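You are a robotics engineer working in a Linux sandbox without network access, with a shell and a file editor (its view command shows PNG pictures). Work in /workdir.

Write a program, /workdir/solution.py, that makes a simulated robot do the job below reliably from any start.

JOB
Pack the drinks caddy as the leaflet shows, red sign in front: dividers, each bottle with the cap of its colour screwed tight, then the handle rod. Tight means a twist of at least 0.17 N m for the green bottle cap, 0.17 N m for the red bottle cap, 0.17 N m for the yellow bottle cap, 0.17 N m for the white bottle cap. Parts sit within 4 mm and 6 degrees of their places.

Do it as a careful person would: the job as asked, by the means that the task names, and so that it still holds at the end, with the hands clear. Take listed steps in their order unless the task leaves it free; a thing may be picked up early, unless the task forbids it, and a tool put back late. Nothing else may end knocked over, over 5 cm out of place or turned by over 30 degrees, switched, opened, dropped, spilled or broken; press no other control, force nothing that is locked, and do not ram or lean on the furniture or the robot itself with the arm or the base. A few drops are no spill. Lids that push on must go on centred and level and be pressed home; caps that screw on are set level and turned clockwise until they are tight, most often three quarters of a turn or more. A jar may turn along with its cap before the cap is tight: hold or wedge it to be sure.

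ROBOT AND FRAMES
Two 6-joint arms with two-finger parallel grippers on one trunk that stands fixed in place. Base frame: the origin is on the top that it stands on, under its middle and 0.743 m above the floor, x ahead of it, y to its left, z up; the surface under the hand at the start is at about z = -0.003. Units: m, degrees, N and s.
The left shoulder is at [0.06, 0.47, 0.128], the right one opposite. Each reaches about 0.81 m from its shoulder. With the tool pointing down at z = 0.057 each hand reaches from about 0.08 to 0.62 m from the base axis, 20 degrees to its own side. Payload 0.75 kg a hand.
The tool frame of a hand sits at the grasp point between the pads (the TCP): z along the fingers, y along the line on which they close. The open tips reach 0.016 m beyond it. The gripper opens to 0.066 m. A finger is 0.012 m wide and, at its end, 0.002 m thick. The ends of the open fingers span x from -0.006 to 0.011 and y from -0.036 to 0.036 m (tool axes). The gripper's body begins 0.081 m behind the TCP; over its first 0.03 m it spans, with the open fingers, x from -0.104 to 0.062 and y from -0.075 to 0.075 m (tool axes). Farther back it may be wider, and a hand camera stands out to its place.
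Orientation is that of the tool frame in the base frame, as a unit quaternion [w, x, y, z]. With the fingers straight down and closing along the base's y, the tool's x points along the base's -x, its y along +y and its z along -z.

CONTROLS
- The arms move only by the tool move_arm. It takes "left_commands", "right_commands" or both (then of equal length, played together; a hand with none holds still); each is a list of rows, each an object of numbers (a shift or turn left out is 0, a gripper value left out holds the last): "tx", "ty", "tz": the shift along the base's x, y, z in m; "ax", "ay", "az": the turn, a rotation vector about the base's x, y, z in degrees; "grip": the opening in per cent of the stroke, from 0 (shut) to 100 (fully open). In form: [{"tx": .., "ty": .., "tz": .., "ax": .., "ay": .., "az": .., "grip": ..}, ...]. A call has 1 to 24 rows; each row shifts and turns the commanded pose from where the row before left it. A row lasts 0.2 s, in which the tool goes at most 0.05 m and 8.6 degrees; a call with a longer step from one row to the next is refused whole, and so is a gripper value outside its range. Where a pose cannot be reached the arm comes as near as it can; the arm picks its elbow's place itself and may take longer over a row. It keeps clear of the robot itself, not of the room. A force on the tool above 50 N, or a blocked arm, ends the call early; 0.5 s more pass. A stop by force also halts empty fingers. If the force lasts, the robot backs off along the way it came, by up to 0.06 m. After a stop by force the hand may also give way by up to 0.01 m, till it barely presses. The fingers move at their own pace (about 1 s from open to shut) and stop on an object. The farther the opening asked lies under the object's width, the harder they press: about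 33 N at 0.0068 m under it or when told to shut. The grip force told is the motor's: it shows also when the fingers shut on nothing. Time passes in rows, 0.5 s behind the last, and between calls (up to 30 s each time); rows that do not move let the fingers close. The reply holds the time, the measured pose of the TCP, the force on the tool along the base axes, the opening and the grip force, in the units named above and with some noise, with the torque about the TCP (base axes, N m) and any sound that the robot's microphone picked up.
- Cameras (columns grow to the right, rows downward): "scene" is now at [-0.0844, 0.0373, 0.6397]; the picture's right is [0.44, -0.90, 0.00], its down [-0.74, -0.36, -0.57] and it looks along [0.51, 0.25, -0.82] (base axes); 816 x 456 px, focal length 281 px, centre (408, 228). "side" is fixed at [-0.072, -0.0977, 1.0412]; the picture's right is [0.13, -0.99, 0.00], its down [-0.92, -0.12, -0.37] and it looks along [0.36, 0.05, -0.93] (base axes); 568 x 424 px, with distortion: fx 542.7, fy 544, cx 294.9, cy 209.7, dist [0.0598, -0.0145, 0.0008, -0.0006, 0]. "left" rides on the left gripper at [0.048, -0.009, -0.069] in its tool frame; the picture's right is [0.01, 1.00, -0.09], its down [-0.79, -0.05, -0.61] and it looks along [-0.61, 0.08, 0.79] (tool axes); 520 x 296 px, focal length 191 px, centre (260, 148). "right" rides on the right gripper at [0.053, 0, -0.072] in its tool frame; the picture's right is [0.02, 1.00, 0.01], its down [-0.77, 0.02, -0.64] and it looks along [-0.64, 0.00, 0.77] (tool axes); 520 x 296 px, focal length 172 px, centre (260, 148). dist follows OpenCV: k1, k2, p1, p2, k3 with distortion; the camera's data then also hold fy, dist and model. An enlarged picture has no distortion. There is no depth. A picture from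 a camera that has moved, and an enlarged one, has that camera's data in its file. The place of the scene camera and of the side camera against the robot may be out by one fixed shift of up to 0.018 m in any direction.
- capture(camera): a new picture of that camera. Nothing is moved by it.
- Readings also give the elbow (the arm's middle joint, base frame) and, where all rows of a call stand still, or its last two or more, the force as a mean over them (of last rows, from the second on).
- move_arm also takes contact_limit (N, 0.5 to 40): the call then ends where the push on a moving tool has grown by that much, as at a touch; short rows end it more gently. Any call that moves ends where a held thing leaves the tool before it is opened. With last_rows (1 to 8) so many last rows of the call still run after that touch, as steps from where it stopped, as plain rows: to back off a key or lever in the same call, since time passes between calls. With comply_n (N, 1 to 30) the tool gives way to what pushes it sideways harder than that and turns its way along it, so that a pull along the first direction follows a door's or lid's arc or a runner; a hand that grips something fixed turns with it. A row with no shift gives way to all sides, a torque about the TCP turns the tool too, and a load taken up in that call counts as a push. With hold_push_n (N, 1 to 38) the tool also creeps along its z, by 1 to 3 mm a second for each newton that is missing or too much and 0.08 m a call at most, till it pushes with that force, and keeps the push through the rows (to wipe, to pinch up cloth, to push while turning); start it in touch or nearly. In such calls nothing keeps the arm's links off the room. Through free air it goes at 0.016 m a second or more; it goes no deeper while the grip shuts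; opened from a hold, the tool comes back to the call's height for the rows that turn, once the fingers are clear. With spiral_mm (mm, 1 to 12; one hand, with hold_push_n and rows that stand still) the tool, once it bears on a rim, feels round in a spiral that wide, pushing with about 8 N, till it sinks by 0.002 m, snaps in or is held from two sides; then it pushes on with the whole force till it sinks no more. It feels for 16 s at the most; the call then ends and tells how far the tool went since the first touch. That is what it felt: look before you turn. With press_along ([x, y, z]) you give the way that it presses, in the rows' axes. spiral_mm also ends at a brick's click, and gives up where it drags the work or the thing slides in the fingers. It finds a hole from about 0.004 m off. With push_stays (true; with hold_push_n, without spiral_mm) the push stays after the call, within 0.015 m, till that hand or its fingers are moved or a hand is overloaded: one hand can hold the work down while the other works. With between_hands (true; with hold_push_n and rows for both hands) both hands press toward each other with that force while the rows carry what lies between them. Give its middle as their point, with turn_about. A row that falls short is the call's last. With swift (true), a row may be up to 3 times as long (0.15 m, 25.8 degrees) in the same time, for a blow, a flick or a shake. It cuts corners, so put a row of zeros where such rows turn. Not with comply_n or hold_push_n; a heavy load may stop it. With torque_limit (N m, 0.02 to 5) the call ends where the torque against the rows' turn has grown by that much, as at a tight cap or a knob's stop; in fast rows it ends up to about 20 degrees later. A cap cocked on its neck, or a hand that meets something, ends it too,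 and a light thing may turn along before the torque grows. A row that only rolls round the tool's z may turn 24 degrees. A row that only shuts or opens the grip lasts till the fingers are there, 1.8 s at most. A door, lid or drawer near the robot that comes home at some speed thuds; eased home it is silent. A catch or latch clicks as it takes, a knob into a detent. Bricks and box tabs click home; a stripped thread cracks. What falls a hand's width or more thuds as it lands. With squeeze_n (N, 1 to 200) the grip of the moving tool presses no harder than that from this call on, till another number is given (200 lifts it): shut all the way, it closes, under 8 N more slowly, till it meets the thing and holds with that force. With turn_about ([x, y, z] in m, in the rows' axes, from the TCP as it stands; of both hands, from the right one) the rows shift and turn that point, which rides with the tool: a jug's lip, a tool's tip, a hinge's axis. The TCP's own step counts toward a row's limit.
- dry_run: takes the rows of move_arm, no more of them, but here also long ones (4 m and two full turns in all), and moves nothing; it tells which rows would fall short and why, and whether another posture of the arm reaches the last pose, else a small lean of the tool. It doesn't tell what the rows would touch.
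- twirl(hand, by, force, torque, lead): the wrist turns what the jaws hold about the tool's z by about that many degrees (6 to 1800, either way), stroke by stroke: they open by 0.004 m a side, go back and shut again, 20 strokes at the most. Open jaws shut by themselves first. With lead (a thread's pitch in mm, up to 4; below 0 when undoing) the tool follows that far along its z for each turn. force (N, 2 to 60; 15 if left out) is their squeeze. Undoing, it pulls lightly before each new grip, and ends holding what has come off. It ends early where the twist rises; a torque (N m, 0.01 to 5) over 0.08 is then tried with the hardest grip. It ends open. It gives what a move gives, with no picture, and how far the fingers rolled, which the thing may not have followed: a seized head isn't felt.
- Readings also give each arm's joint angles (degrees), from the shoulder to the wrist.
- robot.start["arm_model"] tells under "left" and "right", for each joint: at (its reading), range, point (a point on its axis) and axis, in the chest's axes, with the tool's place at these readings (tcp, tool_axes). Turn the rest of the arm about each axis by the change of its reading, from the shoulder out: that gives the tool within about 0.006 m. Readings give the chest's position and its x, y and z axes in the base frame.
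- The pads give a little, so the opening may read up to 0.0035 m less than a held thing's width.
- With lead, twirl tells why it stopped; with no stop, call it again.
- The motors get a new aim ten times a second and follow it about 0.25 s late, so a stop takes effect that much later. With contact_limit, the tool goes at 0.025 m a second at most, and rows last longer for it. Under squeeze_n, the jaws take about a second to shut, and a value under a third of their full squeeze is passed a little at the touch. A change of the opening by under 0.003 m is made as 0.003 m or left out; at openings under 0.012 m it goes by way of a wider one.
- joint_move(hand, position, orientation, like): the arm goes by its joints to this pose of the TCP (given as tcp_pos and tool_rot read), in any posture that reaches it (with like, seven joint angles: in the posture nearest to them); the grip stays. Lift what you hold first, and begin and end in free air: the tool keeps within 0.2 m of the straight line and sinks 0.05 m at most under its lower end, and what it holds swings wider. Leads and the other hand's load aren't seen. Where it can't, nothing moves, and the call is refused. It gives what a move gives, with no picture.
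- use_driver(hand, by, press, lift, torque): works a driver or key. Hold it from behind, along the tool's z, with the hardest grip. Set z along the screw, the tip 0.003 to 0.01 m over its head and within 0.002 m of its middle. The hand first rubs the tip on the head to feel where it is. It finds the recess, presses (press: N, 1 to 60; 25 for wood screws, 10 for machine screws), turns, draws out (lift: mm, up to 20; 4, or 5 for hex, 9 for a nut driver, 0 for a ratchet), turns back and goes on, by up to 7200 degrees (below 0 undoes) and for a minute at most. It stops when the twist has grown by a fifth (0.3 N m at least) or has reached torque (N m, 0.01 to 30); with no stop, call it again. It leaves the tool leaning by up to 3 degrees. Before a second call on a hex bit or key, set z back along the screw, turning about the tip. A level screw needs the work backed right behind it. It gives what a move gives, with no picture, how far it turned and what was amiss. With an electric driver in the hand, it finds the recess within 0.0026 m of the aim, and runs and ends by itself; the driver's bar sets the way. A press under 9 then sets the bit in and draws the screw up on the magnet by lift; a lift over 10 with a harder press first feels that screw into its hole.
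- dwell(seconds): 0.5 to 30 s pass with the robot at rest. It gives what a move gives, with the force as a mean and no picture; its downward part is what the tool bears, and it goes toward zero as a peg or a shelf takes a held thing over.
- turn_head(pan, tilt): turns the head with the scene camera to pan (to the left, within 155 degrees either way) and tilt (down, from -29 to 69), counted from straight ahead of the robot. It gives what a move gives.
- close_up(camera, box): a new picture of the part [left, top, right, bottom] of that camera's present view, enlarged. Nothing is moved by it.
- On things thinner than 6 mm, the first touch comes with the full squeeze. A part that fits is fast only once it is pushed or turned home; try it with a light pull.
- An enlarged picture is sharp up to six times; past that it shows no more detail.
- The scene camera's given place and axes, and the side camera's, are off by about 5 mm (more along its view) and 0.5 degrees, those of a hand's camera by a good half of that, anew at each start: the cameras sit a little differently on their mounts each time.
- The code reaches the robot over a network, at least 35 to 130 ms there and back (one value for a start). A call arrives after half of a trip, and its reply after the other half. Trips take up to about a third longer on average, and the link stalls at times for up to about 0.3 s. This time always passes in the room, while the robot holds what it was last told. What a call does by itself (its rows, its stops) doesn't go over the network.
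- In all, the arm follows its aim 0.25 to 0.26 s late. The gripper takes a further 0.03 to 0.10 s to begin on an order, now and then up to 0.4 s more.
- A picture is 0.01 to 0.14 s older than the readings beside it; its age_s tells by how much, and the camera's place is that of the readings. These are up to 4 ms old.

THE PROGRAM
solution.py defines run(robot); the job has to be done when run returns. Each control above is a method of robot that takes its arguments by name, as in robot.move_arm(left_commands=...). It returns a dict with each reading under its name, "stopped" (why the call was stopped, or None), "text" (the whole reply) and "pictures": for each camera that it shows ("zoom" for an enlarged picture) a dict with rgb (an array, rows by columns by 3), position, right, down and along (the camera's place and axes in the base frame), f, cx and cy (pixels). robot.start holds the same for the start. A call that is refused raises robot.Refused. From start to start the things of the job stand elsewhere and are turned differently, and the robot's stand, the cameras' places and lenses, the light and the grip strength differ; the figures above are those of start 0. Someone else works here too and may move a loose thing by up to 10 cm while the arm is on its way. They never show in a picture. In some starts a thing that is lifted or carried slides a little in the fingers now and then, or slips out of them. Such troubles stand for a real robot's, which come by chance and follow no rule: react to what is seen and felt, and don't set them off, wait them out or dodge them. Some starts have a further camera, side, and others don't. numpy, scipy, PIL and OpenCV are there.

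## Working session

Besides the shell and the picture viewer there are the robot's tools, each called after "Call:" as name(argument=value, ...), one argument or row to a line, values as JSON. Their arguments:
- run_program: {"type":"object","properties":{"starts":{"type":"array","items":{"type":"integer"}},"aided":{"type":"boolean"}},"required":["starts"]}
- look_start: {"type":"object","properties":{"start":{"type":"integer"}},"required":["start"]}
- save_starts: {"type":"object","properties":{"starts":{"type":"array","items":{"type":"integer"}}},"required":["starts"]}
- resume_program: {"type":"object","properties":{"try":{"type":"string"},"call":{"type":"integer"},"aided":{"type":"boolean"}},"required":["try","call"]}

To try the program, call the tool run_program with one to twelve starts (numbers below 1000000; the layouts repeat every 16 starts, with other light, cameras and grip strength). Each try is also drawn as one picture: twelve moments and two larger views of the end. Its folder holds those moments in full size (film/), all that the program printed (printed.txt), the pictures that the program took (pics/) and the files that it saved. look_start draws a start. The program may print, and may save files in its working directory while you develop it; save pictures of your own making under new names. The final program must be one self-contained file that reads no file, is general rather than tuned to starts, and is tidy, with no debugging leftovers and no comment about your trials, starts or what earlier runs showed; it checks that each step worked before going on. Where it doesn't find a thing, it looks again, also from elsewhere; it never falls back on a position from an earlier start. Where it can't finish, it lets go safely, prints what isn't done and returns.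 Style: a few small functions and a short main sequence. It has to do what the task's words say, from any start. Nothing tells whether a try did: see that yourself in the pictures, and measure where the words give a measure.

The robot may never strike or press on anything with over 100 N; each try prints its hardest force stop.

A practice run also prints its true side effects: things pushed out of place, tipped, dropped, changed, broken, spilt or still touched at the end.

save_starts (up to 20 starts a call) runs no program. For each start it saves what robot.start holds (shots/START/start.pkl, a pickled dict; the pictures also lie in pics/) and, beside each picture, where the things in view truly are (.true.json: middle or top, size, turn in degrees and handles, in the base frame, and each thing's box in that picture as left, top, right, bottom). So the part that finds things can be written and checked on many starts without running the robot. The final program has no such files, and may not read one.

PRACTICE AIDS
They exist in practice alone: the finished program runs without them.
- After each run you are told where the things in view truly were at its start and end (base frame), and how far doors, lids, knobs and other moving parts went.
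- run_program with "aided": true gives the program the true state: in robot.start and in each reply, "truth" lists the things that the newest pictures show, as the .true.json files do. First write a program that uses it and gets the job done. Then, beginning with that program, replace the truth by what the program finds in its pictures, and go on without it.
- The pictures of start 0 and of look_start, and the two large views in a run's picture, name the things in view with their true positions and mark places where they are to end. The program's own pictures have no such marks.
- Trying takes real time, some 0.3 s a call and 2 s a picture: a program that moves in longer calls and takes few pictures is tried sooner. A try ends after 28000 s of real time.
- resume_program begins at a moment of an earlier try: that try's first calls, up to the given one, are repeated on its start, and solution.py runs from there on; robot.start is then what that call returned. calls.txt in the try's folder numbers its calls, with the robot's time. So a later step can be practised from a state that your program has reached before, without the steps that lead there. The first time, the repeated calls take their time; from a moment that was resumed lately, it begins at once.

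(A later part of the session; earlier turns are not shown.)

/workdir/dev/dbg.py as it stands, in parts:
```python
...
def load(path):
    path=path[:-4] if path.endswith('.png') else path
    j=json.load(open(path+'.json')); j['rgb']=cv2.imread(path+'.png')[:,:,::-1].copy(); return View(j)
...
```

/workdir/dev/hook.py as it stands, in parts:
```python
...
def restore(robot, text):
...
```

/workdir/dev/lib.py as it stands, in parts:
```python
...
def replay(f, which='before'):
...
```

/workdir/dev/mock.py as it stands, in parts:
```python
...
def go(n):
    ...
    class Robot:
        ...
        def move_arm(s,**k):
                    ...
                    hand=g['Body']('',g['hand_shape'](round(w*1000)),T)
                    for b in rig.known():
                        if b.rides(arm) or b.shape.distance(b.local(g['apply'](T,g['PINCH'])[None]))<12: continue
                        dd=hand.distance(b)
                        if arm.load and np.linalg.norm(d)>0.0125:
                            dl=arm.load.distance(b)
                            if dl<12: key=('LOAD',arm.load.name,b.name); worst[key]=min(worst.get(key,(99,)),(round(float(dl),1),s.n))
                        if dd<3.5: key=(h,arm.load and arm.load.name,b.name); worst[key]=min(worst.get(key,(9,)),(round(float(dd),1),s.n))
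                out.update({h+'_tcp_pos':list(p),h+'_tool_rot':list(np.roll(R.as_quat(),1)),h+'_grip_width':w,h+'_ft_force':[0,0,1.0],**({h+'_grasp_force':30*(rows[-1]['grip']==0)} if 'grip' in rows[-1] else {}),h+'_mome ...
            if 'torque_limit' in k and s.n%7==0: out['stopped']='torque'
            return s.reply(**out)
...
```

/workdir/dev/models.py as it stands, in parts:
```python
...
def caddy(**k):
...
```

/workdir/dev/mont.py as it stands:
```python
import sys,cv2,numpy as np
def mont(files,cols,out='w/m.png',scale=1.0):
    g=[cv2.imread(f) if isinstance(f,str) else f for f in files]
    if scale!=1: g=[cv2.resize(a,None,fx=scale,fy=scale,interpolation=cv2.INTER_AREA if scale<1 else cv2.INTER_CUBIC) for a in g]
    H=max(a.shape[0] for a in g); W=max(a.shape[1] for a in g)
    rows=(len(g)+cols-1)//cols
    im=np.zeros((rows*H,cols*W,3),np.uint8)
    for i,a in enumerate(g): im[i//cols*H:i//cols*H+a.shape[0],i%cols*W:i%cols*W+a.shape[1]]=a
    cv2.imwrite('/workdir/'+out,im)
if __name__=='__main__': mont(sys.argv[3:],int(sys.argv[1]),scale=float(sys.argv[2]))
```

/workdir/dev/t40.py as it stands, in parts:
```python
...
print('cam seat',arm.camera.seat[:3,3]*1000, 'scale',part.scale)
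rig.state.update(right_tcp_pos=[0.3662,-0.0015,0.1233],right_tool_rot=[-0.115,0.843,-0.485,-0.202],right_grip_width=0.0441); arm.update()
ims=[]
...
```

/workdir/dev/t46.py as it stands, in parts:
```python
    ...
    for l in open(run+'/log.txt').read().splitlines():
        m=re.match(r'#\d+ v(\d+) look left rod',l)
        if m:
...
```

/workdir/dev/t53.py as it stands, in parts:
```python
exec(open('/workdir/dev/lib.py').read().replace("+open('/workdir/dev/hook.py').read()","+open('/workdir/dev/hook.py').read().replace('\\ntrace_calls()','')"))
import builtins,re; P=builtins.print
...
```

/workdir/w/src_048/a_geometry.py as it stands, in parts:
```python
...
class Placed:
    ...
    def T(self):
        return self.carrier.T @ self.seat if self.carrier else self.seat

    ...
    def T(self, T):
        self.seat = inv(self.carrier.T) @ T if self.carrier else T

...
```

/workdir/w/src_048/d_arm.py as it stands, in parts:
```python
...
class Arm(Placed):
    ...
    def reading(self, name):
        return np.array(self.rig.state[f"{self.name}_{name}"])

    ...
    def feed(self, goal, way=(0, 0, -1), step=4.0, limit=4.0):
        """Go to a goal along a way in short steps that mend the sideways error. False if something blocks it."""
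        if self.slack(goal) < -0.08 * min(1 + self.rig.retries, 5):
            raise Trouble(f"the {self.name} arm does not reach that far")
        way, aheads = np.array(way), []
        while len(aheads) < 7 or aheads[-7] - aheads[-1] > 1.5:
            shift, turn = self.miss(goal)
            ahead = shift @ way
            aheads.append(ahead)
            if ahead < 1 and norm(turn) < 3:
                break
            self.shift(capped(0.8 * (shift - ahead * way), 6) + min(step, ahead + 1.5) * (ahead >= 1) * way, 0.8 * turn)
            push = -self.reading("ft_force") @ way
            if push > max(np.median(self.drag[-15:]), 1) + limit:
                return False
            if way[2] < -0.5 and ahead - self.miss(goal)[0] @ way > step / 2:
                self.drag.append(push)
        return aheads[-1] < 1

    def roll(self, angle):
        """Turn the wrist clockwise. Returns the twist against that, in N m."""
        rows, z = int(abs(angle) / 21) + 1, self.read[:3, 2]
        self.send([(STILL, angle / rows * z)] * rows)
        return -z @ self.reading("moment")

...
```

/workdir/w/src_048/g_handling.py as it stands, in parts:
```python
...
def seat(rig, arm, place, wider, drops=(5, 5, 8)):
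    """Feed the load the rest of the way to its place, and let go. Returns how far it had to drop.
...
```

View /workdir/w/m.png

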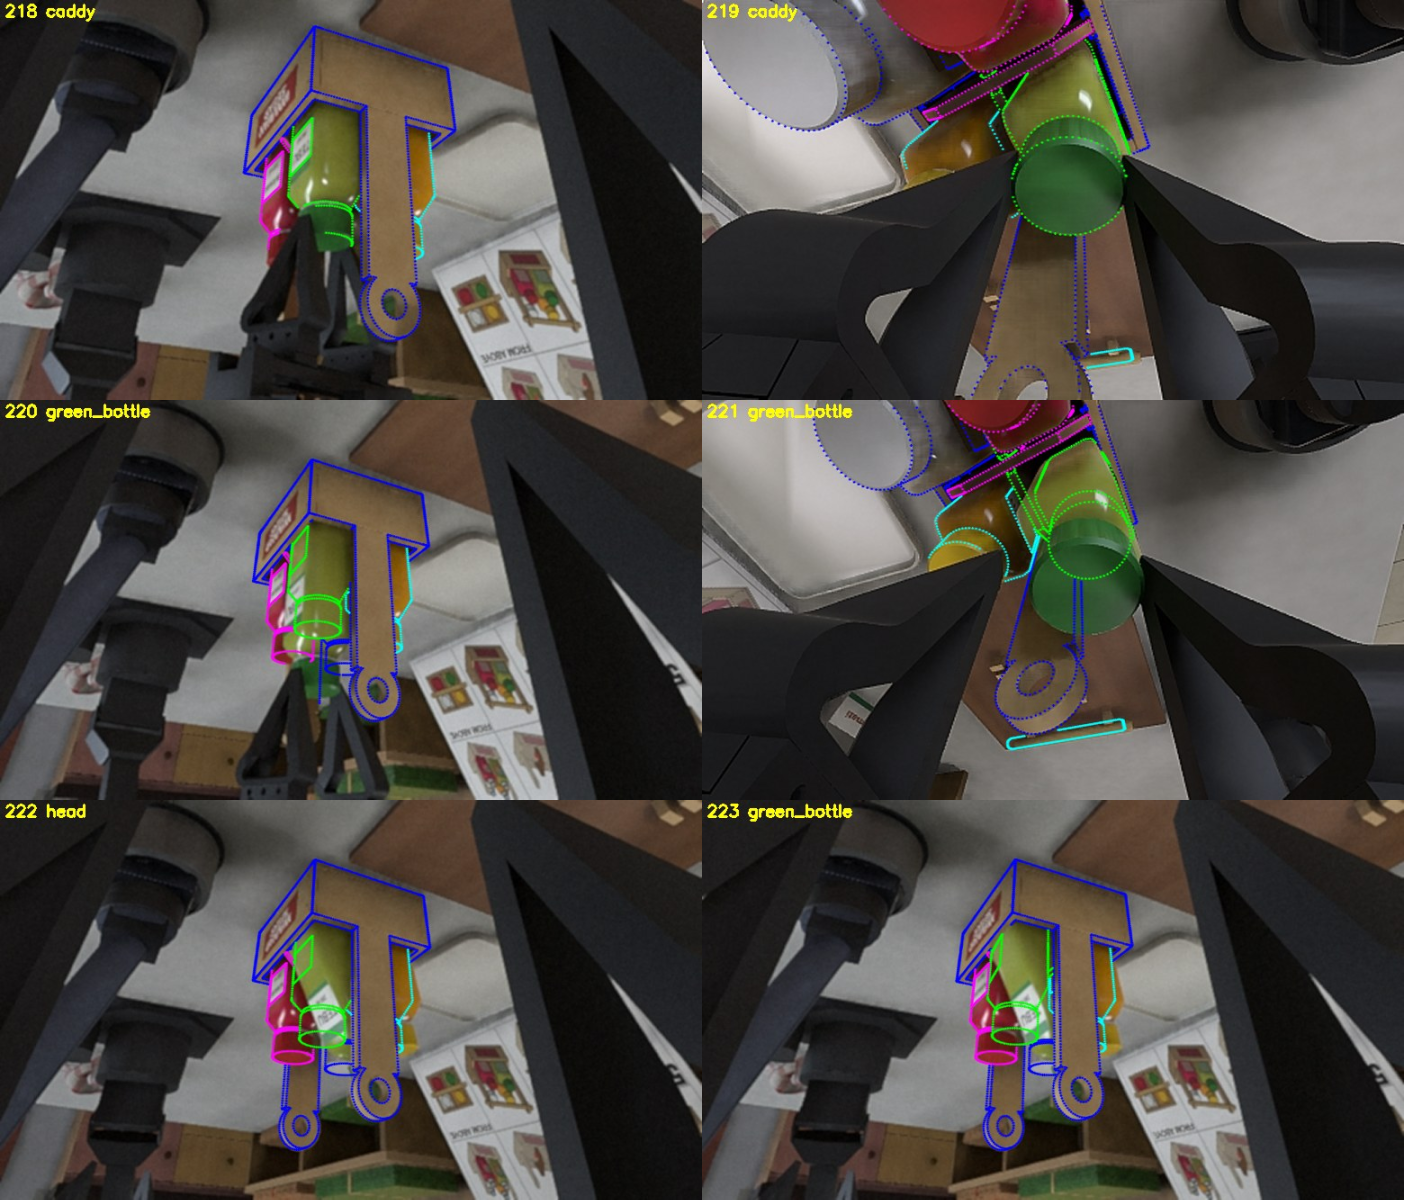

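```bash
cd /workdir/w && cat > ../dev/t54.py <<'E'
exec(open('/workdir/dev/lib.py').read())
import builtins; P=builtins.print
for k in (217,219,221):
    rig,arm,t,v,d=replay(f'/workdir/runs/048_start67/k{k}.pkl','after')
    P(k,arm.read[:3,3]*1000,arm.read[:3,2],arm.read[:3,1],arm.opening,arm.reading('ft_force'),arm.reading('moment'),arm.reading('grasp_force'))
    if k==221:
        cv2.imwrite('m.png',np.vstack([cv2.resize(np.clip(x.rgb[:,:,::-1]*1.6,0,255).astype(np.uint8),None,fx=2.5,fy=2.5,interpolation=cv2.INTER_CUBIC) for x in v]))
# all retreats after straighten
for dd in sorted(glob.glob('/workdir/runs/04[68]_start*')):
    prev=None; out=[]
    for f in sorted(glob.glob(dd+'/k*.pkl')):
        s=pickle.loads(zlib.decompress(base64.b64decode(pickle.load(open(f,'rb'))['after'])))
        st=s['state']; ld=s['arms'][1][3]
        if prev and prev[0] and 'bottle' in prev[0] and not ld and s['n']>1200:
            a=prev[1]; R=Rotation.from_quat(np.roll(a['right_tool_rot'],-1)).as_matrix()
            dl=R.T@(np.array(st['right_tcp_pos'])-a['right_tcp_pos'])*1000
            out.append(f"{prev[0][0]}:{dl[0]:.0f},{dl[1]:.1f},{dl[2]:.0f} o{1000*(st['right_grip_width']-a['right_grip_width']):.0f}")
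        prev=(ld,st)
    P(dd[-2:],' | '.join(out))
E
python3 ../dev/t54.py
```

```text
217 [155.8   5.4 178.1] [ 0.04  0.03 -1.  ] [-0.87  0.5  -0.02] 47.800000000000004 [ 2.3 11.8  2.4] [-0.13 -0.07  0.02] 0.0
219 [156.5   7.6 146.7] [ 0.04  0.03 -1.  ] [-0.89  0.45 -0.02] 35.7 [-1.6 -7.7 -5.4] [ 0.2  -0.03 -0.04] 33.2
221 [157.    8.5 188.5] [ 0.04  0.03 -1.  ] [-0.89  0.45 -0.02] 47.800000000000004 [-2.  -5.6 -5.7] [ 0.15 -0.09  0.02] 0.1
48 g:-3,-1.3,-45 o12 | r:-2,2.9,-45 o12 | w:-4,-1.8,-39 o12
49 g:-1,-0.3,-44 o12 | y:-0,-2.3,-47 o12 | w:-1,-0.4,-38 o12
50 g:-2,0.8,-46 o12 | r:-3,-2.5,-40 o12
51 g:-3,-0.1,-47 o12 | r:1,3.8,-45 o12 | y:-1,-2.3,-50 o12
52 r:0,0.4,-45 o12 | r:-1,-0.5,-46 o12 | y:-0,-0.8,-43 o12 | w:-1,0.6,-44 o12
53 g:-1,3.2,-45 o12 | r:4,0.1,-40 o12 | r:2,-1.6,-44 o12 | y:-3,-0.2,-43 o12 | y:-3,0.7,-44 o12 | y:-2,2.4,-43 o12 | y:-2,3.0,-43 o12
54 g:-2,1.3,-41 o12 | g:-2,0.3,-47 o12 | r:-1,1.5,-37 o12 | y:2,1.1,-46 o12
55 g:-2,3.4,-45 o12 | r:3,-0.9,-47 o12 | y:2,0.3,-47 o12
56 g:1,-0.0,-46 o12 | g:-1,0.7,-45 o12 | r:2,0.2,-44 o12 | w:0,-0.4,-48 o12 | w:-1,1.0,-46 o12
57 g:-1,-0.2,-43 o12 | r:-0,-0.8,-44 o12 | y:-0,-0.6,-45 o12
58 g:-2,-2.1,-45 o12 | r:-0,1.6,-39 o12
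59 g:-3,-1.9,-51 o12 | r:-2,0.6,-45 o12 | w:0,-2.4,-46 o12
60 g:-1,0.4,-43 o12 | r:1,-0.3,-42 o12 | y:0,-0.0,-45 o12
61 r:-3,2.0,-38 o12 | w:-1,-2.7,-45 o12
62 g:-1,-2.8,-45 o12 | r:-4,-0.2,-45 o12 | y:-2,1.3,-46 o12 | w:-1,-3.2,-45 o12
63 g:-1,-0.7,-40 o12 | r:-1,1.0,-43 o12 | r:-1,1.1,-46 o12 | y:2,-1.9,-45 o12
64 g:-1,-0.7,-46 o12
65 g:-1,-0.4,-37 o12 | r:-0,1.2,-40 o12 | r:-1,1.2,-44 o12 | w:1,-1.4,-46 o12
66 g:-2,0.3,-41 o12 | g:-3,0.9,-43 o12 | r:3,2.3,-38 o12 | y:-0,-1.3,-43 o12 | w:-3,0.4,-45 o12
67 g:-3,-0.8,-42 o12
68 g:-1,1.1,-39 o12 | r:-1,0.1,-40 o12 | y:-0,0.4,-41 o12 | y:-0,-1.1,-42 o12 | w:-1,-0.1,-42 o12
69 g:1,1.9,-37 o12 | r:2,-2.6,-46 o12
70 g:-1,0.3,-43 o12 | r:-1,2.0,-45 o12 | w:-2,-0.2,-44 o12
71 g:-0,1.1,-48 o12 | r:2,0.1,-46 o12 | w:-2,3.0,-41 o12
```

View /workdir/w/m.png

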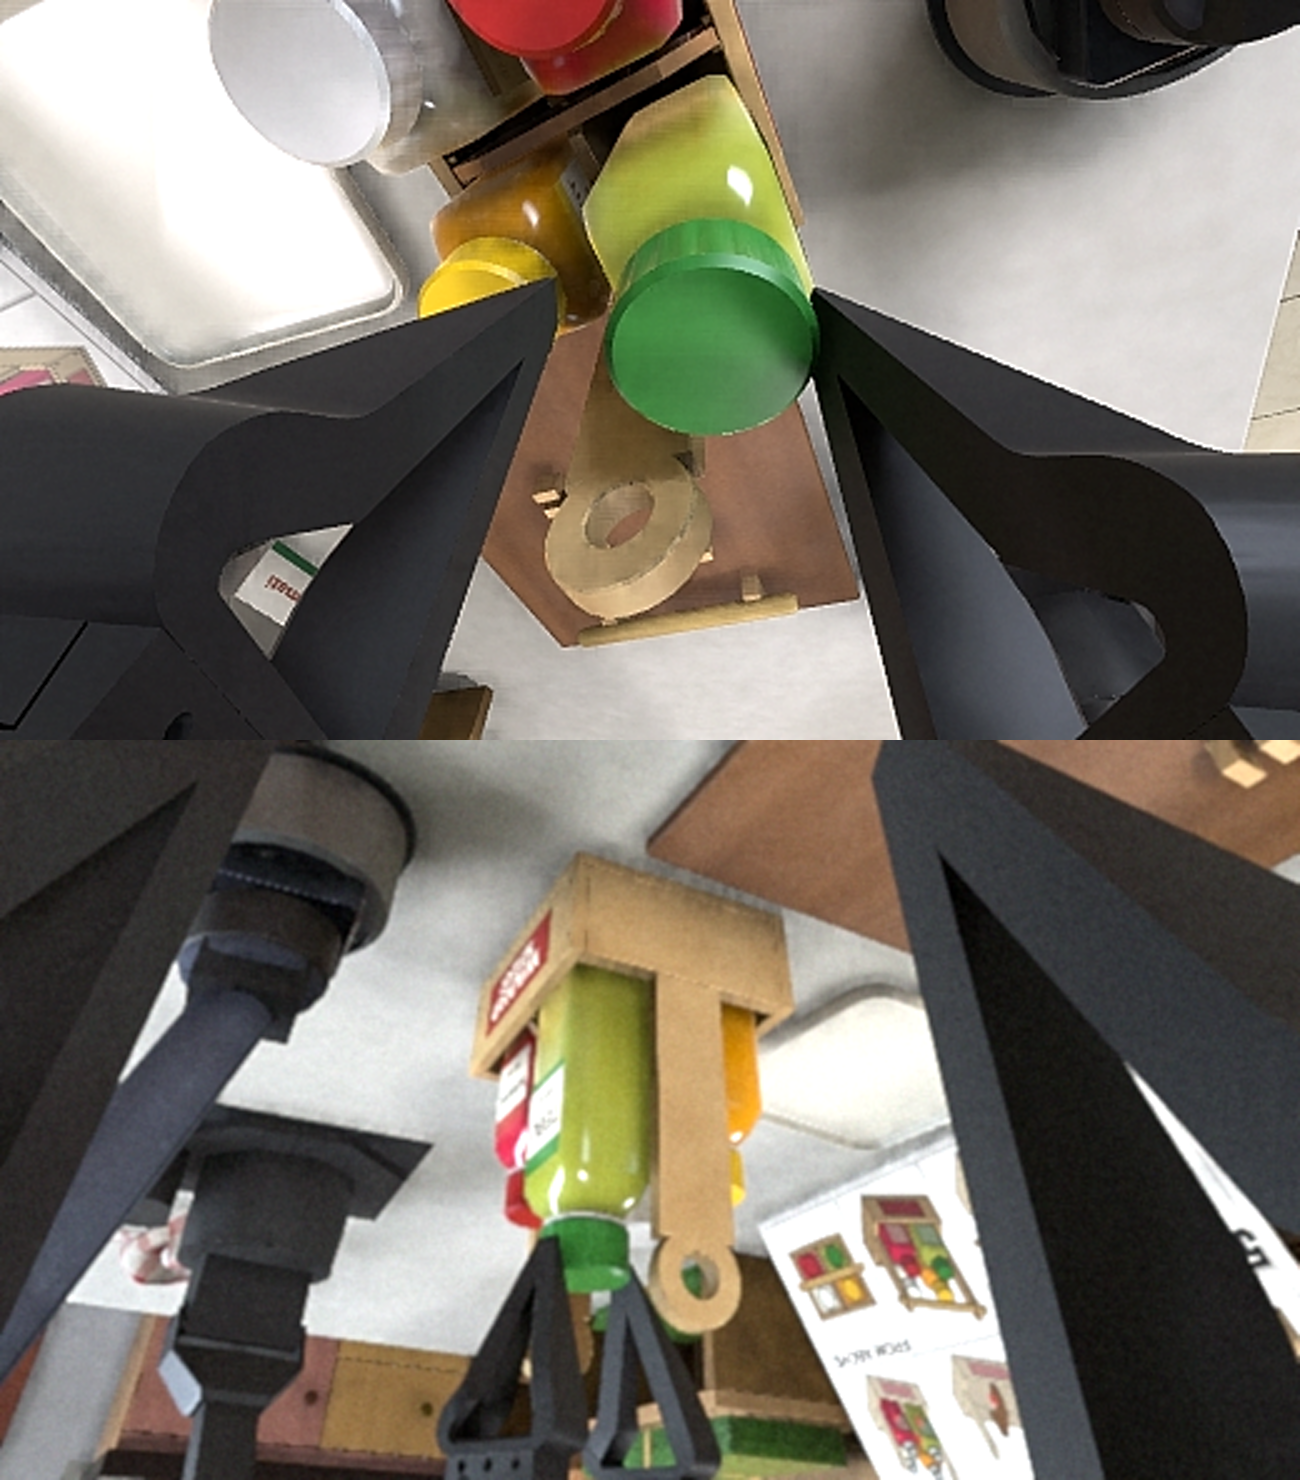

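```bash
cd /workdir && sed -n 486,560p runs/048_start68/log.txt | cut -c1-170 | sed 's/ corr .*//; s/ turn .*//; s/look left//'; echo =====;  sed -n 437,516p runs/048_start64/log.txt | cut -c1-170 | sed 's/ corr .*//; s/ turn .*//; s/look left//'
```

```text
   #1893 feed True -3.7,-18.9,2.6 F-7.2 | -1.2,-14.7,2.0 F-6.1 | 0.6,-14.1,1.5 F0.9 | 1.4,-10.9,-2.6 F4.0 | -1.1,-6.1,-1.5 F5.7 | -1.5,-2.0,-0.3 F5.8 | 0.5,1.2,0.1 F4.9 t
#1895 v272  caddy 0.67 load 0.78 est [-156.88    0.65  166.18   -0.39]
   #1898 feed True -1.4,-5.0,0.0 F5.4 | 0.8,-2.2,0.2 F4.4 | 1.5,2.5,-0.1 F6.0
#1900 v274  caddy 0.67 load 0.75 est [-146.28   -1.02  167.21   -0.05]
   #1904 feed True -0.0,-9.9,0.6 F4.7 | -0.0,-5.6,1.0 F5.4 | -1.0,-1.7,-0.3 F5.9 | -0.9,1.6,-0.3 F6.1
#1906 v276  caddy 0.67 load 0.76 est [-132.87    0.86  167.18    0.17]
#1908 v278  caddy 0.67 load 0.75 est [-133.1     1.01  167.08    0.09]
   #1911 feed True -1.3,-5.5,-0.2 F5.5 | -0.1,-2.1,-0.4 F4.6 | 0.2,2.5,-0.3 F5.8
#1913 v280  caddy 0.67 load 0.75 est [-120.33   -0.21  167.4     0.28]
#1915 v282  caddy 0.67 load 0.76 est [-120.5    -0.22  167.36    0.29]
   #1920 feed True -1.2,-15.0,-0.3 F5.0 | -0.2,-10.9,-0.4 F6.4 | -0.4,-7.3,0.1 F6.7 | -0.6,-3.4,0.1 F6.7 | -0.6,1.6,-0.2 F7.9
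#1922 v284  caddy 0.66 load 0.74 est [-101.56    0.42  166.66    0.55]
#1924 v286  caddy 0.66 load 0.74 est [-101.52    0.43  166.79    0.59]
   #1930 feed True -0.9,-16.5,0.7 F7.2 | -0.2,-12.1,0.0 F6.6 | -0.6,-8.3,0.4 F7.2 | -0.3,-4.1,0.6 F6.7 | 0.1,-1.0,-0.2 F6.3 | 0.4,2.6,0.1 F6.2
#1932 v288  caddy 0.68 load 0.71 est [-78.48  -0.54 167.18   0.06]
#1934 v290  caddy 0.68 load 0.71 est [-78.45  -0.62 167.2    0.1 ]
   #1939 feed True 0.1,-13.6,-0.3 F7.2 | -0.6,-9.3,-0.2 F7.2 | -0.0,-5.3,0.3 F8.2 | 0.3,-3.0,-0.1 F8.5 | 0.4,2.4,-0.5 F7.6
#1941 v292  caddy 0.67 load 0.68 est [-58.26  -0.08 166.85  -0.24]
choose rod 0.78 left at [30.77  0.    0.93] z [ 0.34  0.   -0.94] x [ 0.04  0.94 -0.34] 0.0s
#1950 v294  rod 0.69 
choose rod 0.94 left at [30.77  0.    0.93] z [ 0.34  0.   -0.94] x [ 0.04  0.94 -0.34] 0.0s
#1953 v296  rod 0.68 
   #1959 feed True -0.1,-9.7,-25.4 F2.1 | -1.1,-4.6,-22.9 F1.6 | -0.9,-4.3,-15.8 F1.0 | -1.6,-3.4,-10.3 F3.0 | -0.6,-2.2,-4.1 F2.4 | 0.4,-0.4,0.9 F3.0
grip 12.3
#1962 v298  caddy 0.64 load 0.68 est [-56.9    0.08 167.1   -0.6 ]
   #1965 feed True 0.1,-3.0,-0.5 F0.3 | -0.4,-1.9,-1.1 F7.8 | -1.2,0.9,-0.7 F11.0
#1967 v300  caddy 0.63 load 0.68 est [-52.01   0.4  167.09   0.12]
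   #1971 feed True -1.4,-11.4,-0.8 F10.9 | -1.6,-7.7,-0.6 F10.7 | -1.0,-3.6,-1.0 F10.8 | -1.5,0.9,-0.6 F11.3
#1973 v302  caddy 0.64 load 0.73 est [-50.45   0.28 167.08   0.8 ]
   #1980 feed True -0.2,-18.9,-0.4 F10.4 | -0.2,-16.6,-0.2 F10.9 | -0.7,-12.0,-0.5 F11.0 | -0.8,-7.8,-0.6 F10.6 | -1.2,-4.2,0.9 F11.3 | -0.6,-1.1,0.5 F10.6 | -0.2,1.6,0.8
#1982 v304  caddy 0.64 load 0.73 est [-47.49   0.29 166.8    0.5 ]
   #1991 feed True -1.4,-28.4,1.4 F-1.3 | -1.4,-25.5,0.5 F2.8 | -1.4,-22.2,0.2 F12.0 | -0.6,-18.4,1.3 F11.5 | -0.3,-14.1,1.5 F11.6 | -0.2,-10.8,2.1 F7.3 | 0.2,-7.3,1.8 F1
#1993 v306  caddy 0.64 load 0.78 est [-23.14  -0.34 166.17   0.11]
   #1997 feed True 3.2,16.2,-1.0 F12.5 | 4.4,8.8,-2.1 F12.6 | 4.4,1.7,-1.1 F12.6 | 4.0,-0.4,-1.2 F12.9
#1999 v308  caddy 0.67 load 0.78 est [-23.48  -1.09 168.33  -2.38]
   #1999 feed True 
#2001 v310  caddy 0.68 load 0.78 est [-23.91  -0.91 168.14  -2.25]
   #2007 feed True -1.2,-11.6,2.9 F-5.3 | -2.3,-10.5,2.4 F4.4 | -2.3,-8.2,1.9 F9.9 | -3.7,-5.2,1.1 F11.9 | -4.0,-1.0,0.8 F11.2 | -3.4,0.8,0.4 F11.6
#2009 v312  caddy 0.66 load 0.74 est [-19.7    0.12 167.64   1.66]
   #2013 feed True 3.3,21.0,-2.4 F11.6 | 5.1,14.0,-3.4 F11.2 | 4.7,6.7,-2.7 F11.6 | 4.1,-0.2,-1.7 F11.6
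#2015 v314  caddy 0.67 load 0.70 est [-20.88  -0.46 168.45  -0.35]
   #2015 feed True 
#2017 v316  caddy 0.68 load 0.71 est [-21.2   -0.38 168.13  -0.38]
   #2022 feed True -1.8,-8.2,3.5 F-5.1 | -2.5,-6.1,2.2 F-0.2 | -2.7,-5.6,1.9 F8.7 | -4.0,-2.4,0.5 F5.0 | -3.2,0.7,1.4 F9.5
#2024 v318  caddy 0.67 load 0.71 est [-22.01   0.19 167.39   1.66]
   #2028 feed True 3.0,19.2,-4.3 F10.5 | 4.2,13.0,-3.2 F11.6 | 3.6,5.7,-2.4 F11.3 | 2.3,-1.0,-1.1 F10.4
#2030 v320  caddy 0.65 load 0.72 est [-23.92  -0.14 166.06   0.13]
   #2030 feed True 
#2032 v322  caddy 0.66 load 0.67 est [-23.82   0.05 166.08   0.33]
   #2038 feed True -1.2,-13.3,1.5 F5.5 | -2.4,-11.4,2.8 F10.0 | -2.6,-8.7,2.4 F10.2 | -3.5,-5.3,2.2 F9.5 | -3.3,-2.9,2.4 F10.2 | -2.3,0.7,1.3 F9.7
#2040 v324  caddy 0.65 load 0.74 est [-20.97  -0.51 165.21   1.15]
   #2044 feed True 3.2,21.0,-0.1 F11.4 | 3.9,14.3,0.0 F10.8 | 2.8,5.8,0.4 F9.4 | 1.8,-1.7,0.4 F10.9
Trouble: the rod does not go in.
#2053 v325 caddy [187.32 -73.44  -9.4 ] -93.1 moved [-0.75  0.14 -0.03] [-0.12 -0.02  0.55] None
choose rod 0.92 left at [30.77  0.    0.93] z [ 0.5   0.   -0.87] x [ 0.05  0.86 -0.5 ] 0.0s
#2057 v327  rod 0.70 
choose rod 1.00 left at [30.77  0.    0.93] z [ 0.5   0.   -0.87] x [ 0.05  0.86 -0.5 ] 0.0s
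#2063 v329  rod 0.71 
   #2071 feed True -0.2,-13.1,-29.2 F-0.9 | -1.4,-11.1,-27.0 F0.4 | -1.8,-9.4,-21.4 F-0.8 | -0.5,-6.0,-17.4 F1.4 | -0.5,-4.1,-13.2 F1.9 | 0.1,-1.4,-9.0 F2.9 | -0.4,-0.1,-
grip 12.3
#2074 v331  caddy 0.62 load 0.73 est [-40.81   0.3  164.78   0.8 ]
   #2075 feed True 0.3,8.8,8.6 F-5.9
#2077 v333  caddy 0.62 load 0.65 est [-41.5    0.27 162.87   0.04]
   #2079 feed True -1.1,-1.1,8.6 F-5.2 | -1.0,0.6,7.5 F-7.4
#2081 v335  caddy 0.64 load 0.64 est [-39.71   0.5  160.08   0.46]
   #2086 feed True -0.3,-8.7,7.6 F-7.5 | 0.5,-7.4,6.2 F-1.3 | -0.0,-5.9,3.1 F6.5 | 0.3,-2.0,-4.7 F8.0 | -0.9,0.2,-2.5 F9.4
#2088 v337  caddy 0.66 load 0.70 est [-29.86   0.23 168.28   0.64]
   #2092 feed True -1.8,-11.5,-3.3 F9.9 | -1.3,-7.0,-3.3 F7.4 | -0.3,-2.4,-1.4 F6.7 | -0.4,0.3,-1.0 F10.2
#2094 v339  caddy 0.65 load 0.76 est [-15.78  -0.51 168.66   0.36]
settle 13 [ 1.2 -0.7 -1. ]
#2109 v341  caddy 0.66 load 0.70 est [  1.02  -0.43 167.63   0.17]
#2114 v343  rod 0.75 
DONE est [  0.12  -0.14 167.87   0.33] 444s
CHECKPOINT 20 2114 time 2224.8
=====
ALIAS rod [-0.21  3.07 -0.28] [-0.    0.    0.01]
#1680 v226  caddy 0.67 load 0.66 est [-200.38   -1.39  185.43    4.92]
   #1689 feed True -2.5,-28.4,-1.2 F4.0 | 0.2,-25.1,0.7 F4.5 | -0.0,-20.4,-0.8 F3.9 | -0.4,-17.1,1.3 F5.0 | -1.2,-12.5,-0.1 F5.2 | 0.6,-8.5,0.4 F4.9 | 0.3,-4.0,-0.7 F4.4 
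#1691 v228  caddy 0.68 load 0.75 est [-167.94    2.22  180.68    0.12]
   #1693 feed True -0.7,-3.0,-0.3 F4.6 | -1.1,0.1,-0.9 F5.7
#1695 v230  caddy 0.67 load 0.74 est [-160.16    1.83  181.21    0.04]
   #1699 feed True 2.1,-11.3,1.2 F4.5 | -0.1,-7.7,1.2 F4.3 | -0.8,-4.7,0.1 F4.8 | -1.2,-0.8,1.0 F4.2
#1701 v232  caddy 0.68 load 0.77 est [-145.54    1.79  180.52    0.01]
#1703 v234  caddy 0.68 load 0.77 est [-145.41    1.72  180.62   -0.02]
   #1707 feed True 0.6,-12.1,-1.4 F5.7 | 0.4,-7.6,-0.7 F4.9 | 0.7,-3.7,-0.2 F5.1 | 1.1,-0.1,0.2 F4.5
ALIAS rod [0.08 8.9  0.07] [-0.    0.01  0.03]
#1709 v236  caddy 0.68 load 0.73 est [-136.82    1.14  180.29   -0.02]
   #1716 feed True -0.4,45.0,0.3 F7.7 | -0.5,36.4,0.9 F6.6 | 0.1,27.6,2.2 F6.1 | -0.8,19.9,0.7 F6.9 | 0.2,11.3,-0.8 F6.2 | 0.3,4.1,-0.8 F5.7 | -0.3,-1.0,0.3 F6.6
Trouble: the rod sticks in its ring.
#1719 v237 caddy [189.18 -40.34  -0.7 ] -94.7 moved [ 2.72 -5.56 -0.18] [ 0.07 -0.31 -4.3 ] None
#1723 v239  caddy 0.67 load 0.80 est [-188.31   13.22  181.11   -3.95]
   #1729 feed True -2.8,-14.9,3.4 F-1.8 | 0.2,-12.4,4.2 F-1.0 | -0.6,-9.6,1.5 F0.2 | -1.2,-6.0,-1.7 F4.1 | 0.7,-2.2,-1.7 F4.7 | 0.2,2.9,0.2 F4.9
#1731 v241  caddy 0.67 load 0.79 est [-166.34    0.79  180.52    0.08]
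   #1733 feed True 0.2,-3.2,-0.2 F4.7 | -0.4,-0.4,-0.1 F5.3
#1735 v243  caddy 0.68 load 0.80 est [-159.36    0.25  180.2     0.01]
   #1739 feed True 0.3,-9.8,1.3 F3.9 | -1.4,-5.0,-0.5 F4.4 | -0.2,-1.5,0.1 F5.0 | 0.2,1.6,0.4 F4.3
#1741 v245  caddy 0.68 load 0.78 est [-144.27    0.25  180.36   -0.15]
#1743 v247  caddy 0.68 load 0.79 est [-144.47    0.16  180.27   -0.1 ]
   #1747 feed True -1.9,-12.4,0.3 F4.8 | -1.4,-7.8,-0.9 F5.2 | -0.2,-4.9,0.2 F4.5 | 0.2,-0.6,0.2 F5.0
#1749 v249  caddy 0.69 load 0.74 est [-128.26   -0.19  180.46   -0.05]
#1751 v251  caddy 0.69 load 0.75 est [-128.03   -0.18  180.6    -0.12]
   #1756 feed True -1.7,-16.5,0.1 F5.4 | -0.9,-12.5,0.3 F4.6 | -0.8,-9.5,0.5 F5.8 | 0.2,-4.6,-0.1 F4.5 | 0.3,-0.2,0.1 F5.3
#1758 v253  caddy 0.68 load 0.73 est [-107.59    0.04  180.94   -0.13]
#1760 v255  caddy 0.68 load 0.73 est [-107.36   -0.03  180.81   -0.08]
   #1765 feed True -1.4,-16.6,-1.0 F5.5 | -1.7,-12.6,0.2 F5.1 | -1.1,-8.7,-0.3 F5.5 | -0.8,-4.8,-0.3 F5.4 | -0.7,-0.7,-0.3 F6.4
#1767 v257  caddy 0.68 load 0.73 est [-87.06   0.55 180.33  -0.04]
#1769 v259  caddy 0.68 load 0.74 est [-86.93   0.57 180.2   -0.03]
   #1775 feed True -2.4,-18.4,0.5 F6.8 | -1.7,-14.7,0.2 F6.5 | -0.8,-11.1,-0.1 F5.9 | -0.5,-7.0,-0.1 F6.4 | -0.1,-2.1,-0.6 F6.2 | 0.0,0.8,0.1 F8.6
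#1777 v261  caddy 0.68 load 0.75 est [-66.39  -0.01 180.67  -0.23]
choose rod 0.47 left at [33.28  0.    1.01] z [ 0.5   0.   -0.87] x [ 0.08  0.86 -0.5 ] 0.0s
#1784 v263  rod 0.72 
choose rod 0.43 left at [33.28  0.    1.01] z [ 0.5   0.   -0.87] x [ 0.07  0.86 -0.5 ] 0.0s
#1788 v265  rod 0.72 
   #1794 feed True -1.9,-14.2,-25.2 F2.4 | -2.0,-12.3,-19.5 F2.2 | -0.9,-9.2,-15.0 F3.4 | -0.3,-6.3,-9.2 F2.3 | 0.0,-3.2,-3.8 F1.7 | 1.6,-1.4,4.4 F1.6
settle 3 [0.8 1.2 1.4] from [ 1.6 -1.4  4.4 -0.8 -0.2  0.2]
grip 12.4
#1800 v267  caddy 0.66 load 0.70 est [-65.78  -0.2  180.13  -1.34]
   #1804 feed True -1.2,-12.7,-1.6 F6.0 | -1.8,-9.5,-0.7 F6.8 | -1.4,-5.7,-0.9 F6.7 | -0.4,-0.9,-0.9 F7.3
#1806 v269  caddy 0.67 load 0.75 est [-52.28  -0.2  180.03   0.53]
   #1810 feed True -1.8,-10.4,-0.2 F6.8 | -1.0,-7.7,-0.5 F6.9 | -0.7,-3.0,-0.7 F6.7 | 0.3,1.4,-0.4 F7.6
#1812 v271  caddy 0.67 load 0.77 est [-36.53   0.23 180.28  -0.29]
   #1814 feed True -0.5,-3.6,-0.1 F8.2 | -0.5,0.2,-0.0 F7.6
#1816 v273  caddy 0.67 load 0.76 est [-28.68   0.15 180.41   0.31]
   #1820 feed True -0.2,-11.4,-0.3 F7.7 | -1.3,-6.6,0.3 F7.7 | -1.3,-2.8,0.1 F8.4 | -1.2,1.1,0.0 F10.0
#1822 v275  caddy 0.66 load 0.75 est [-21.15  -0.11 180.33   0.36]
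   #1826 feed True 4.2,19.6,-0.3 F9.8 | 6.0,12.8,5.7 F8.1 | 3.4,5.1,6.0 F9.5 | 0.9,-1.5,5.4 F9.6
ALIAS rod [0.48 6.06 0.26] [ 0.   -0.01 -0.02]
#1828 v277  caddy 0.67 load 0.72 est [-44.75   0.51 177.28   0.3 ]
   #1832 feed True -1.6,-4.5,1.9 F-7.1 | -2.7,-3.3,1.0 F-3.7 | -3.6,-2.1,0.1 F1.5 | -1.3,0.3,-2.9 F8.8
ALIAS rod [ -1.67 -20.88  -0.02] [-0.   -0.09 -0.12]
#1834 v279  caddy 0.67 load 0.80 est [-19.92   0.53 180.95   0.26]
   #1834 feed True 
#1836 v281  caddy 0.67 load 0.80 est [-20.     0.45 180.95   0.32]
   #1837 feed True -0.1,-0.4,-2.6 F8.4
#1839 v283  caddy 0.67 load 0.82 est [-19.81   0.22 180.8    0.35]
   #1843 feed True 3.0,20.7,2.4 F8.3 | 2.4,13.3,1.3 F9.4 | 1.4,5.4,1.8 F9.4 | 0.3,-1.6,0.6 F9.4
#1845 v285  caddy 0.67 load 0.69 est [-44.29  -0.35 180.64  -0.17]
   #1848 feed True -1.7,-4.1,-0.5 F-4.4 | -1.2,-1.4,-3.4 F-3.2 | -1.7,-0.6,-4.2 F2.6
#1850 v287  caddy 0.67 load 0.62 est [-43.46  -0.01 182.06   0.71]
   #1854 feed True -1.6,-12.7,-2.0 F8.6 | -0.1,-8.5,-0.8 F7.3 | 0.5,-4.0,-1.2 F7.6 | 0.8,1.0,-1.4 F7.0
#1856 v289  caddy 0.67 load 0.70 est [-28.32  -0.75 180.29  -0.28]
   #1860 feed True -0.6,-11.3,0.1 F7.8 | -1.3,-7.7,0.3 F7.6 | -1.0,-3.2,0.2 F8.3 | -0.8,0.2,0.6 F8.1
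#1862 v291  caddy 0.66 load 0.80 est [-15.6    0.59 180.44   0.83]
settle 12 [-0.8  0.9 -0.6]
ALIAS rod [ 1.24 12.17  0.05] [-0.01 -0.06 -0.08]
#1876 v293  caddy 0.67 load 0.74 est [-12.28   0.75 180.4    0.03]
settle 7 [-0.7  0.5 -1. ]
#1885 v295  caddy 0.66 load 0.69 est [ -9.85   0.91 180.66   0.18]
settle 4 [-0.6 -0.5 -0.6]
#1891 v297  caddy 0.67 load 0.69 est [-10.31   0.91 180.98   0.25]
settle 11 [ 0.   1.  -1.4]
#1904 v299  caddy 0.66 load 0.69 est [-10.24   0.48 181.15   0.53]
#1909 v301  rod 0.73 
Trouble: the rod is not centred.
#1916 v302 caddy [183.28 -89.4   -1.69] -96.3 moved [ 0.83 -0.07 -0.19] [-0.03 -0.37  0.12] None
```

```bash
cd /workdir/w && cat > ../dev/t55.py <<'E'
exec(open('/workdir/dev/lib.py').read())
import builtins; P=builtins.print
for dd in sorted(glob.glob('/workdir/runs/04[68]_start*')):
    if dd[-2:] not in sys.argv[1:]: continue
    out=[]
    for f in sorted(glob.glob(dd+'/k*.pkl')):
        d=pickle.load(open(f,'rb'))
        s=pickle.loads(zlib.decompress(base64.b64decode(d['after'])))
        if s['arms'][0][3]!='rod': continue
        rig=restore(None,d['after']); a=rig.left; r=inv(rig.caddy.T)@rig.rod.T; p=r[:3,3]*1000/rig.rod.scale
        if p[0]<-115: continue
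        F=a.reading('ft_force'); M=a.reading('moment')
        out.append(f"  x{p[0]:.0f} y{p[1]:.1f} z{p[2]:.1f} pitch{np.degrees(r[2,0]):.1f} yaw{np.degrees(r[1,0]):.1f} F{F[0]:.0f},{F[1]:.0f},{F[2]:.1f} cad y{rig.caddy.T[1,3]*1000:.0f} tilt{np.degrees(rig.caddy.T[2,0]):.1f} seatz{(a.seat[2,3]-rig.rod.T[2,3])*1000:.1f} err{a.error[0][2]*1000:.1f}")
    P(dd[-2:]); P('\n'.join(out[1:14]))
E
python3 ../dev/t55.py 55 60 64 68 65 57
```

```text
55
  x-107 y1.1 z179.0 pitch0.4 yaw-0.3 F-3,6,0.1 cad y-37 tilt-0.2 seatz8.8 err-7.8
  x-88 y1.0 z178.8 pitch-0.2 yaw0.3 F-3,7,-0.3 cad y-38 tilt-0.4 seatz9.1 err-7.8
  x-88 y0.8 z178.5 pitch-0.2 yaw0.3 F-3,7,-0.3 cad y-38 tilt-0.4 seatz9.3 err-7.7
  x-64 y0.6 z178.7 pitch-0.1 yaw0.2 F-2,7,-1.8 cad y-39 tilt-0.4 seatz9.1 err-7.9
  x-63 y-0.4 z178.7 pitch-0.3 yaw0.5 F-3,7,-0.1 cad y-39 tilt-0.3 seatz10.4 err-8.6
  x-51 y-0.1 z178.4 pitch0.4 yaw-0.5 F-3,8,0.6 cad y-39 tilt-0.3 seatz11.2 err-8.6
  x-38 y-0.2 z179.9 pitch-0.1 yaw0.3 F-2,8,0.3 cad y-39 tilt-0.2 seatz10.5 err-9.0
  x-26 y0.3 z180.3 pitch-1.4 yaw0.3 F-3,9,0.5 cad y-39 tilt-0.1 seatz9.7 err-8.8
  x-19 y0.1 z180.3 pitch-1.5 yaw0.7 F-3,10,3.3 cad y-44 tilt-0.1 seatz9.6 err-9.0
  x-25 y-0.4 z177.9 pitch-5.2 yaw-0.2 F2,-9,2.2 cad y-26 tilt-0.2 seatz7.4 err-8.5
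  x-26 y-0.3 z180.4 pitch-0.9 yaw0.2 F2,-7,5.7 cad y-25 tilt-0.2 seatz9.8 err-9.4
  x-22 y0.7 z180.1 pitch-1.3 yaw1.5 F-3,9,3.0 cad y-35 tilt-0.2 seatz9.5 err-9.8
  x-22 y-1.1 z179.0 pitch-3.0 yaw-0.7 F2,-10,5.3 cad y-13 tilt-0.2 seatz8.7 err-9.5
57
  x-106 y-0.6 z178.8 pitch0.3 yaw-0.0 F-3,5,-2.8 cad y-40 tilt-0.5 seatz10.9 err1.0
  x-86 y-0.6 z179.6 pitch0.0 yaw0.4 F-3,7,-2.5 cad y-40 tilt-0.5 seatz10.6 err0.8
  x-86 y-1.0 z179.6 pitch0.0 yaw0.3 F-3,7,-2.5 cad y-40 tilt-0.5 seatz10.6 err0.6
  x-66 y-1.0 z178.6 pitch0.0 yaw-0.0 F-2,5,-1.8 cad y-40 tilt-0.5 seatz10.6 err0.3
  x-66 y0.6 z178.8 pitch-1.1 yaw0.7 F-1,4,0.4 cad y-40 tilt-0.4 seatz8.1 err-0.9
  x-51 y0.2 z178.4 pitch1.6 yaw-0.1 F-2,10,-2.3 cad y-40 tilt-0.4 seatz10.5 err-0.3
  x-39 y0.2 z178.6 pitch-0.5 yaw0.3 F-3,8,-3.6 cad y-40 tilt-0.4 seatz8.9 err-0.7
  x-25 y0.0 z180.4 pitch-2.0 yaw0.1 F-3,9,-4.1 cad y-40 tilt-0.3 seatz8.0 err-0.1
  x-14 y-0.1 z180.0 pitch-2.2 yaw-0.0 F-3,10,-0.7 cad y-40 tilt-0.3 seatz8.3 err-0.4
  x-1 y0.2 z179.4 pitch-1.3 yaw-0.2 F-3,12,2.8 cad y-40 tilt-0.3 seatz8.6 err-0.5
60
  x-110 y-0.1 z179.3 pitch-0.1 yaw0.1 F-1,4,-0.7 cad y-41 tilt0.3 seatz7.8 err-1.2
  x-86 y-0.9 z178.6 pitch0.1 yaw0.1 F-2,5,-1.3 cad y-41 tilt0.2 seatz7.7 err-1.1
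  x-85 y-0.9 z178.7 pitch0.1 yaw0.1 F-2,5,-1.3 cad y-41 tilt0.2 seatz7.7 err-1.0
  x-64 y0.3 z179.1 pitch-0.3 yaw-0.1 F-2,6,-2.3 cad y-41 tilt0.2 seatz7.6 err-1.0
  x-64 y-0.0 z178.1 pitch-0.2 yaw-0.1 F-0,0,2.1 cad y-41 tilt0.3 seatz9.5 err-1.3
  x-54 y-0.1 z178.0 pitch-0.4 yaw-0.1 F-2,9,2.3 cad y-41 tilt0.3 seatz9.4 err-1.1
  x-39 y-0.1 z178.3 pitch-0.8 yaw-0.1 F-2,9,0.2 cad y-41 tilt0.3 seatz9.1 err-0.5
  x-28 y-0.4 z178.8 pitch-2.1 yaw0.0 F-3,10,0.8 cad y-42 tilt0.4 seatz8.5 err-0.3
  x-16 y-0.6 z179.4 pitch-1.1 yaw0.1 F-2,11,3.3 cad y-49 tilt0.4 seatz9.1 err-0.3
  x-20 y-0.1 z180.5 pitch-0.5 yaw-0.0 F2,-1,8.3 cad y-54 tilt0.4 seatz8.6 err0.0
  x-18 y-0.2 z180.2 pitch-1.3 yaw0.0 F-0,9,9.3 cad y-72 tilt0.3 seatz8.7 err0.3
  x-17 y0.1 z180.3 pitch-1.5 yaw-0.1 F-1,11,12.4 cad y-87 tilt-0.1 seatz8.2 err0.4
  x-4 y0.2 z179.7 pitch-1.5 yaw-0.3 F-1,14,13.1 cad y-104 tilt0.2 seatz8.8 err0.4
64
  x-106 y-0.0 z179.3 pitch-0.1 yaw-0.1 F-1,5,-2.5 cad y-40 tilt0.1 seatz10.9 err-2.1
  x-86 y0.5 z178.8 pitch0.1 yaw-0.0 F-2,7,-2.4 cad y-40 tilt0.0 seatz10.7 err-2.2
  x-86 y0.6 z178.7 pitch0.1 yaw-0.0 F-2,7,-2.4 cad y-40 tilt-0.0 seatz10.8 err-2.2
  x-66 y-0.0 z179.1 pitch-0.3 yaw-0.2 F-2,9,-1.2 cad y-42 tilt0.0 seatz10.9 err-2.7
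  x-65 y-0.2 z178.6 pitch-0.3 yaw-1.3 F-2,5,-1.0 cad y-43 tilt0.2 seatz10.4 err-4.4
  x-52 y-0.2 z178.5 pitch-0.0 yaw0.5 F-1,7,0.2 cad y-43 tilt0.1 seatz10.1 err-4.9
  x-36 y0.2 z178.8 pitch-0.5 yaw-0.3 F-2,8,0.0 cad y-43 tilt0.1 seatz9.9 err-4.5
  x-28 y0.1 z178.9 pitch-1.1 yaw0.3 F-2,8,0.4 cad y-43 tilt0.1 seatz9.5 err-4.5
  x-21 y-0.1 z178.8 pitch-1.5 yaw0.3 F-2,10,0.3 cad y-52 tilt0.1 seatz9.2 err-4.6
  x-44 y0.5 z175.8 pitch-3.7 yaw0.3 F2,-10,0.3 cad y-46 tilt0.1 seatz7.0 err-5.2
  x-20 y0.5 z179.4 pitch0.6 yaw0.3 F-2,9,-6.6 cad y-47 tilt-0.6 seatz9.6 err-5.4
  x-20 y0.4 z179.4 pitch0.6 yaw0.3 F-2,9,-6.6 cad y-47 tilt-0.6 seatz9.7 err-5.2
  x-20 y0.2 z179.3 pitch0.6 yaw0.4 F-2,9,-6.4 cad y-52 tilt-0.7 seatz9.7 err-5.9
65
  x-105 y0.1 z178.5 pitch0.7 yaw-0.1 F-1,6,0.7 cad y-46 tilt-0.3 seatz9.4 err-1.8
  x-85 y0.4 z179.0 pitch0.0 yaw0.0 F-2,6,-2.0 cad y-46 tilt-0.2 seatz9.7 err-2.0
  x-85 y0.4 z179.1 pitch0.1 yaw0.0 F-2,6,-2.0 cad y-46 tilt-0.2 seatz9.6 err-2.1
  x-63 y0.1 z179.0 pitch-0.0 yaw0.1 F-1,6,0.2 cad y-46 tilt-0.3 seatz9.7 err-1.9
  x-63 y-0.4 z178.7 pitch-0.5 yaw-0.3 F0,-1,1.1 cad y-46 tilt-0.2 seatz7.3 err-2.0
  x-50 y-0.1 z178.8 pitch0.1 yaw0.2 F-1,7,-1.3 cad y-46 tilt-0.2 seatz7.4 err-2.2
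  x-35 y0.4 z179.5 pitch-1.0 yaw-0.3 F-2,8,-2.8 cad y-46 tilt-0.1 seatz7.5 err-1.1
  x-28 y0.0 z179.1 pitch-1.5 yaw-0.0 F-3,7,-1.5 cad y-46 tilt-0.2 seatz6.9 err-0.9
  x-13 y0.3 z179.4 pitch-0.9 yaw-0.6 F-2,8,1.3 cad y-46 tilt-0.3 seatz7.1 err-0.7
  x0 y0.3 z178.9 pitch-1.0 yaw-0.5 F0,-0,5.9 cad y-47 tilt-0.2 seatz7.3 err-0.8
68
  x-109 y0.5 z178.9 pitch-0.2 yaw0.6 F-2,8,-1.7 cad y-50 tilt0.0 seatz10.5 err-2.8
  x-84 y-0.6 z179.3 pitch-0.1 yaw0.1 F-1,6,-2.0 cad y-50 tilt-0.0 seatz10.1 err-2.5
  x-84 y-0.7 z179.3 pitch-0.1 yaw0.1 F-1,6,-2.0 cad y-50 tilt-0.0 seatz10.1 err-2.5
  x-62 y-0.1 z178.9 pitch-0.1 yaw-0.2 F-3,8,-0.7 cad y-50 tilt-0.1 seatz10.0 err-2.6
  x-61 y0.1 z179.2 pitch-1.3 yaw-0.6 F-1,2,1.1 cad y-50 tilt0.1 seatz9.1 err-3.3
  x-56 y0.4 z179.2 pitch-0.4 yaw0.1 F-3,11,4.9 cad y-53 tilt0.1 seatz9.8 err-2.8
  x-54 y0.3 z179.2 pitch-1.3 yaw0.8 F-0,11,6.8 cad y-68 tilt0.1 seatz9.0 err-3.1
  x-51 y0.3 z178.9 pitch-2.7 yaw0.5 F-1,12,5.3 cad y-90 tilt0.1 seatz8.5 err-3.0
  x-25 y-0.4 z178.2 pitch-3.9 yaw0.1 F-1,11,-1.2 cad y-103 tilt0.2 seatz7.6 err-3.4
  x-25 y-1.2 z180.5 pitch-1.7 yaw-2.4 F1,-13,8.9 cad y-85 tilt0.1 seatz8.3 err-3.1
  x-26 y-1.0 z180.3 pitch-2.0 yaw-2.3 F1,-13,8.9 cad y-84 tilt0.1 seatz8.2 err-3.5
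  x-21 y0.1 z179.8 pitch-2.6 yaw1.6 F-1,12,-2.6 cad y-93 tilt0.2 seatz7.4 err-3.1
  x-22 y-0.5 z180.6 pitch-1.4 yaw-0.4 F1,-12,9.7 cad y-74 tilt0.2 seatz7.9 err-2.6
```

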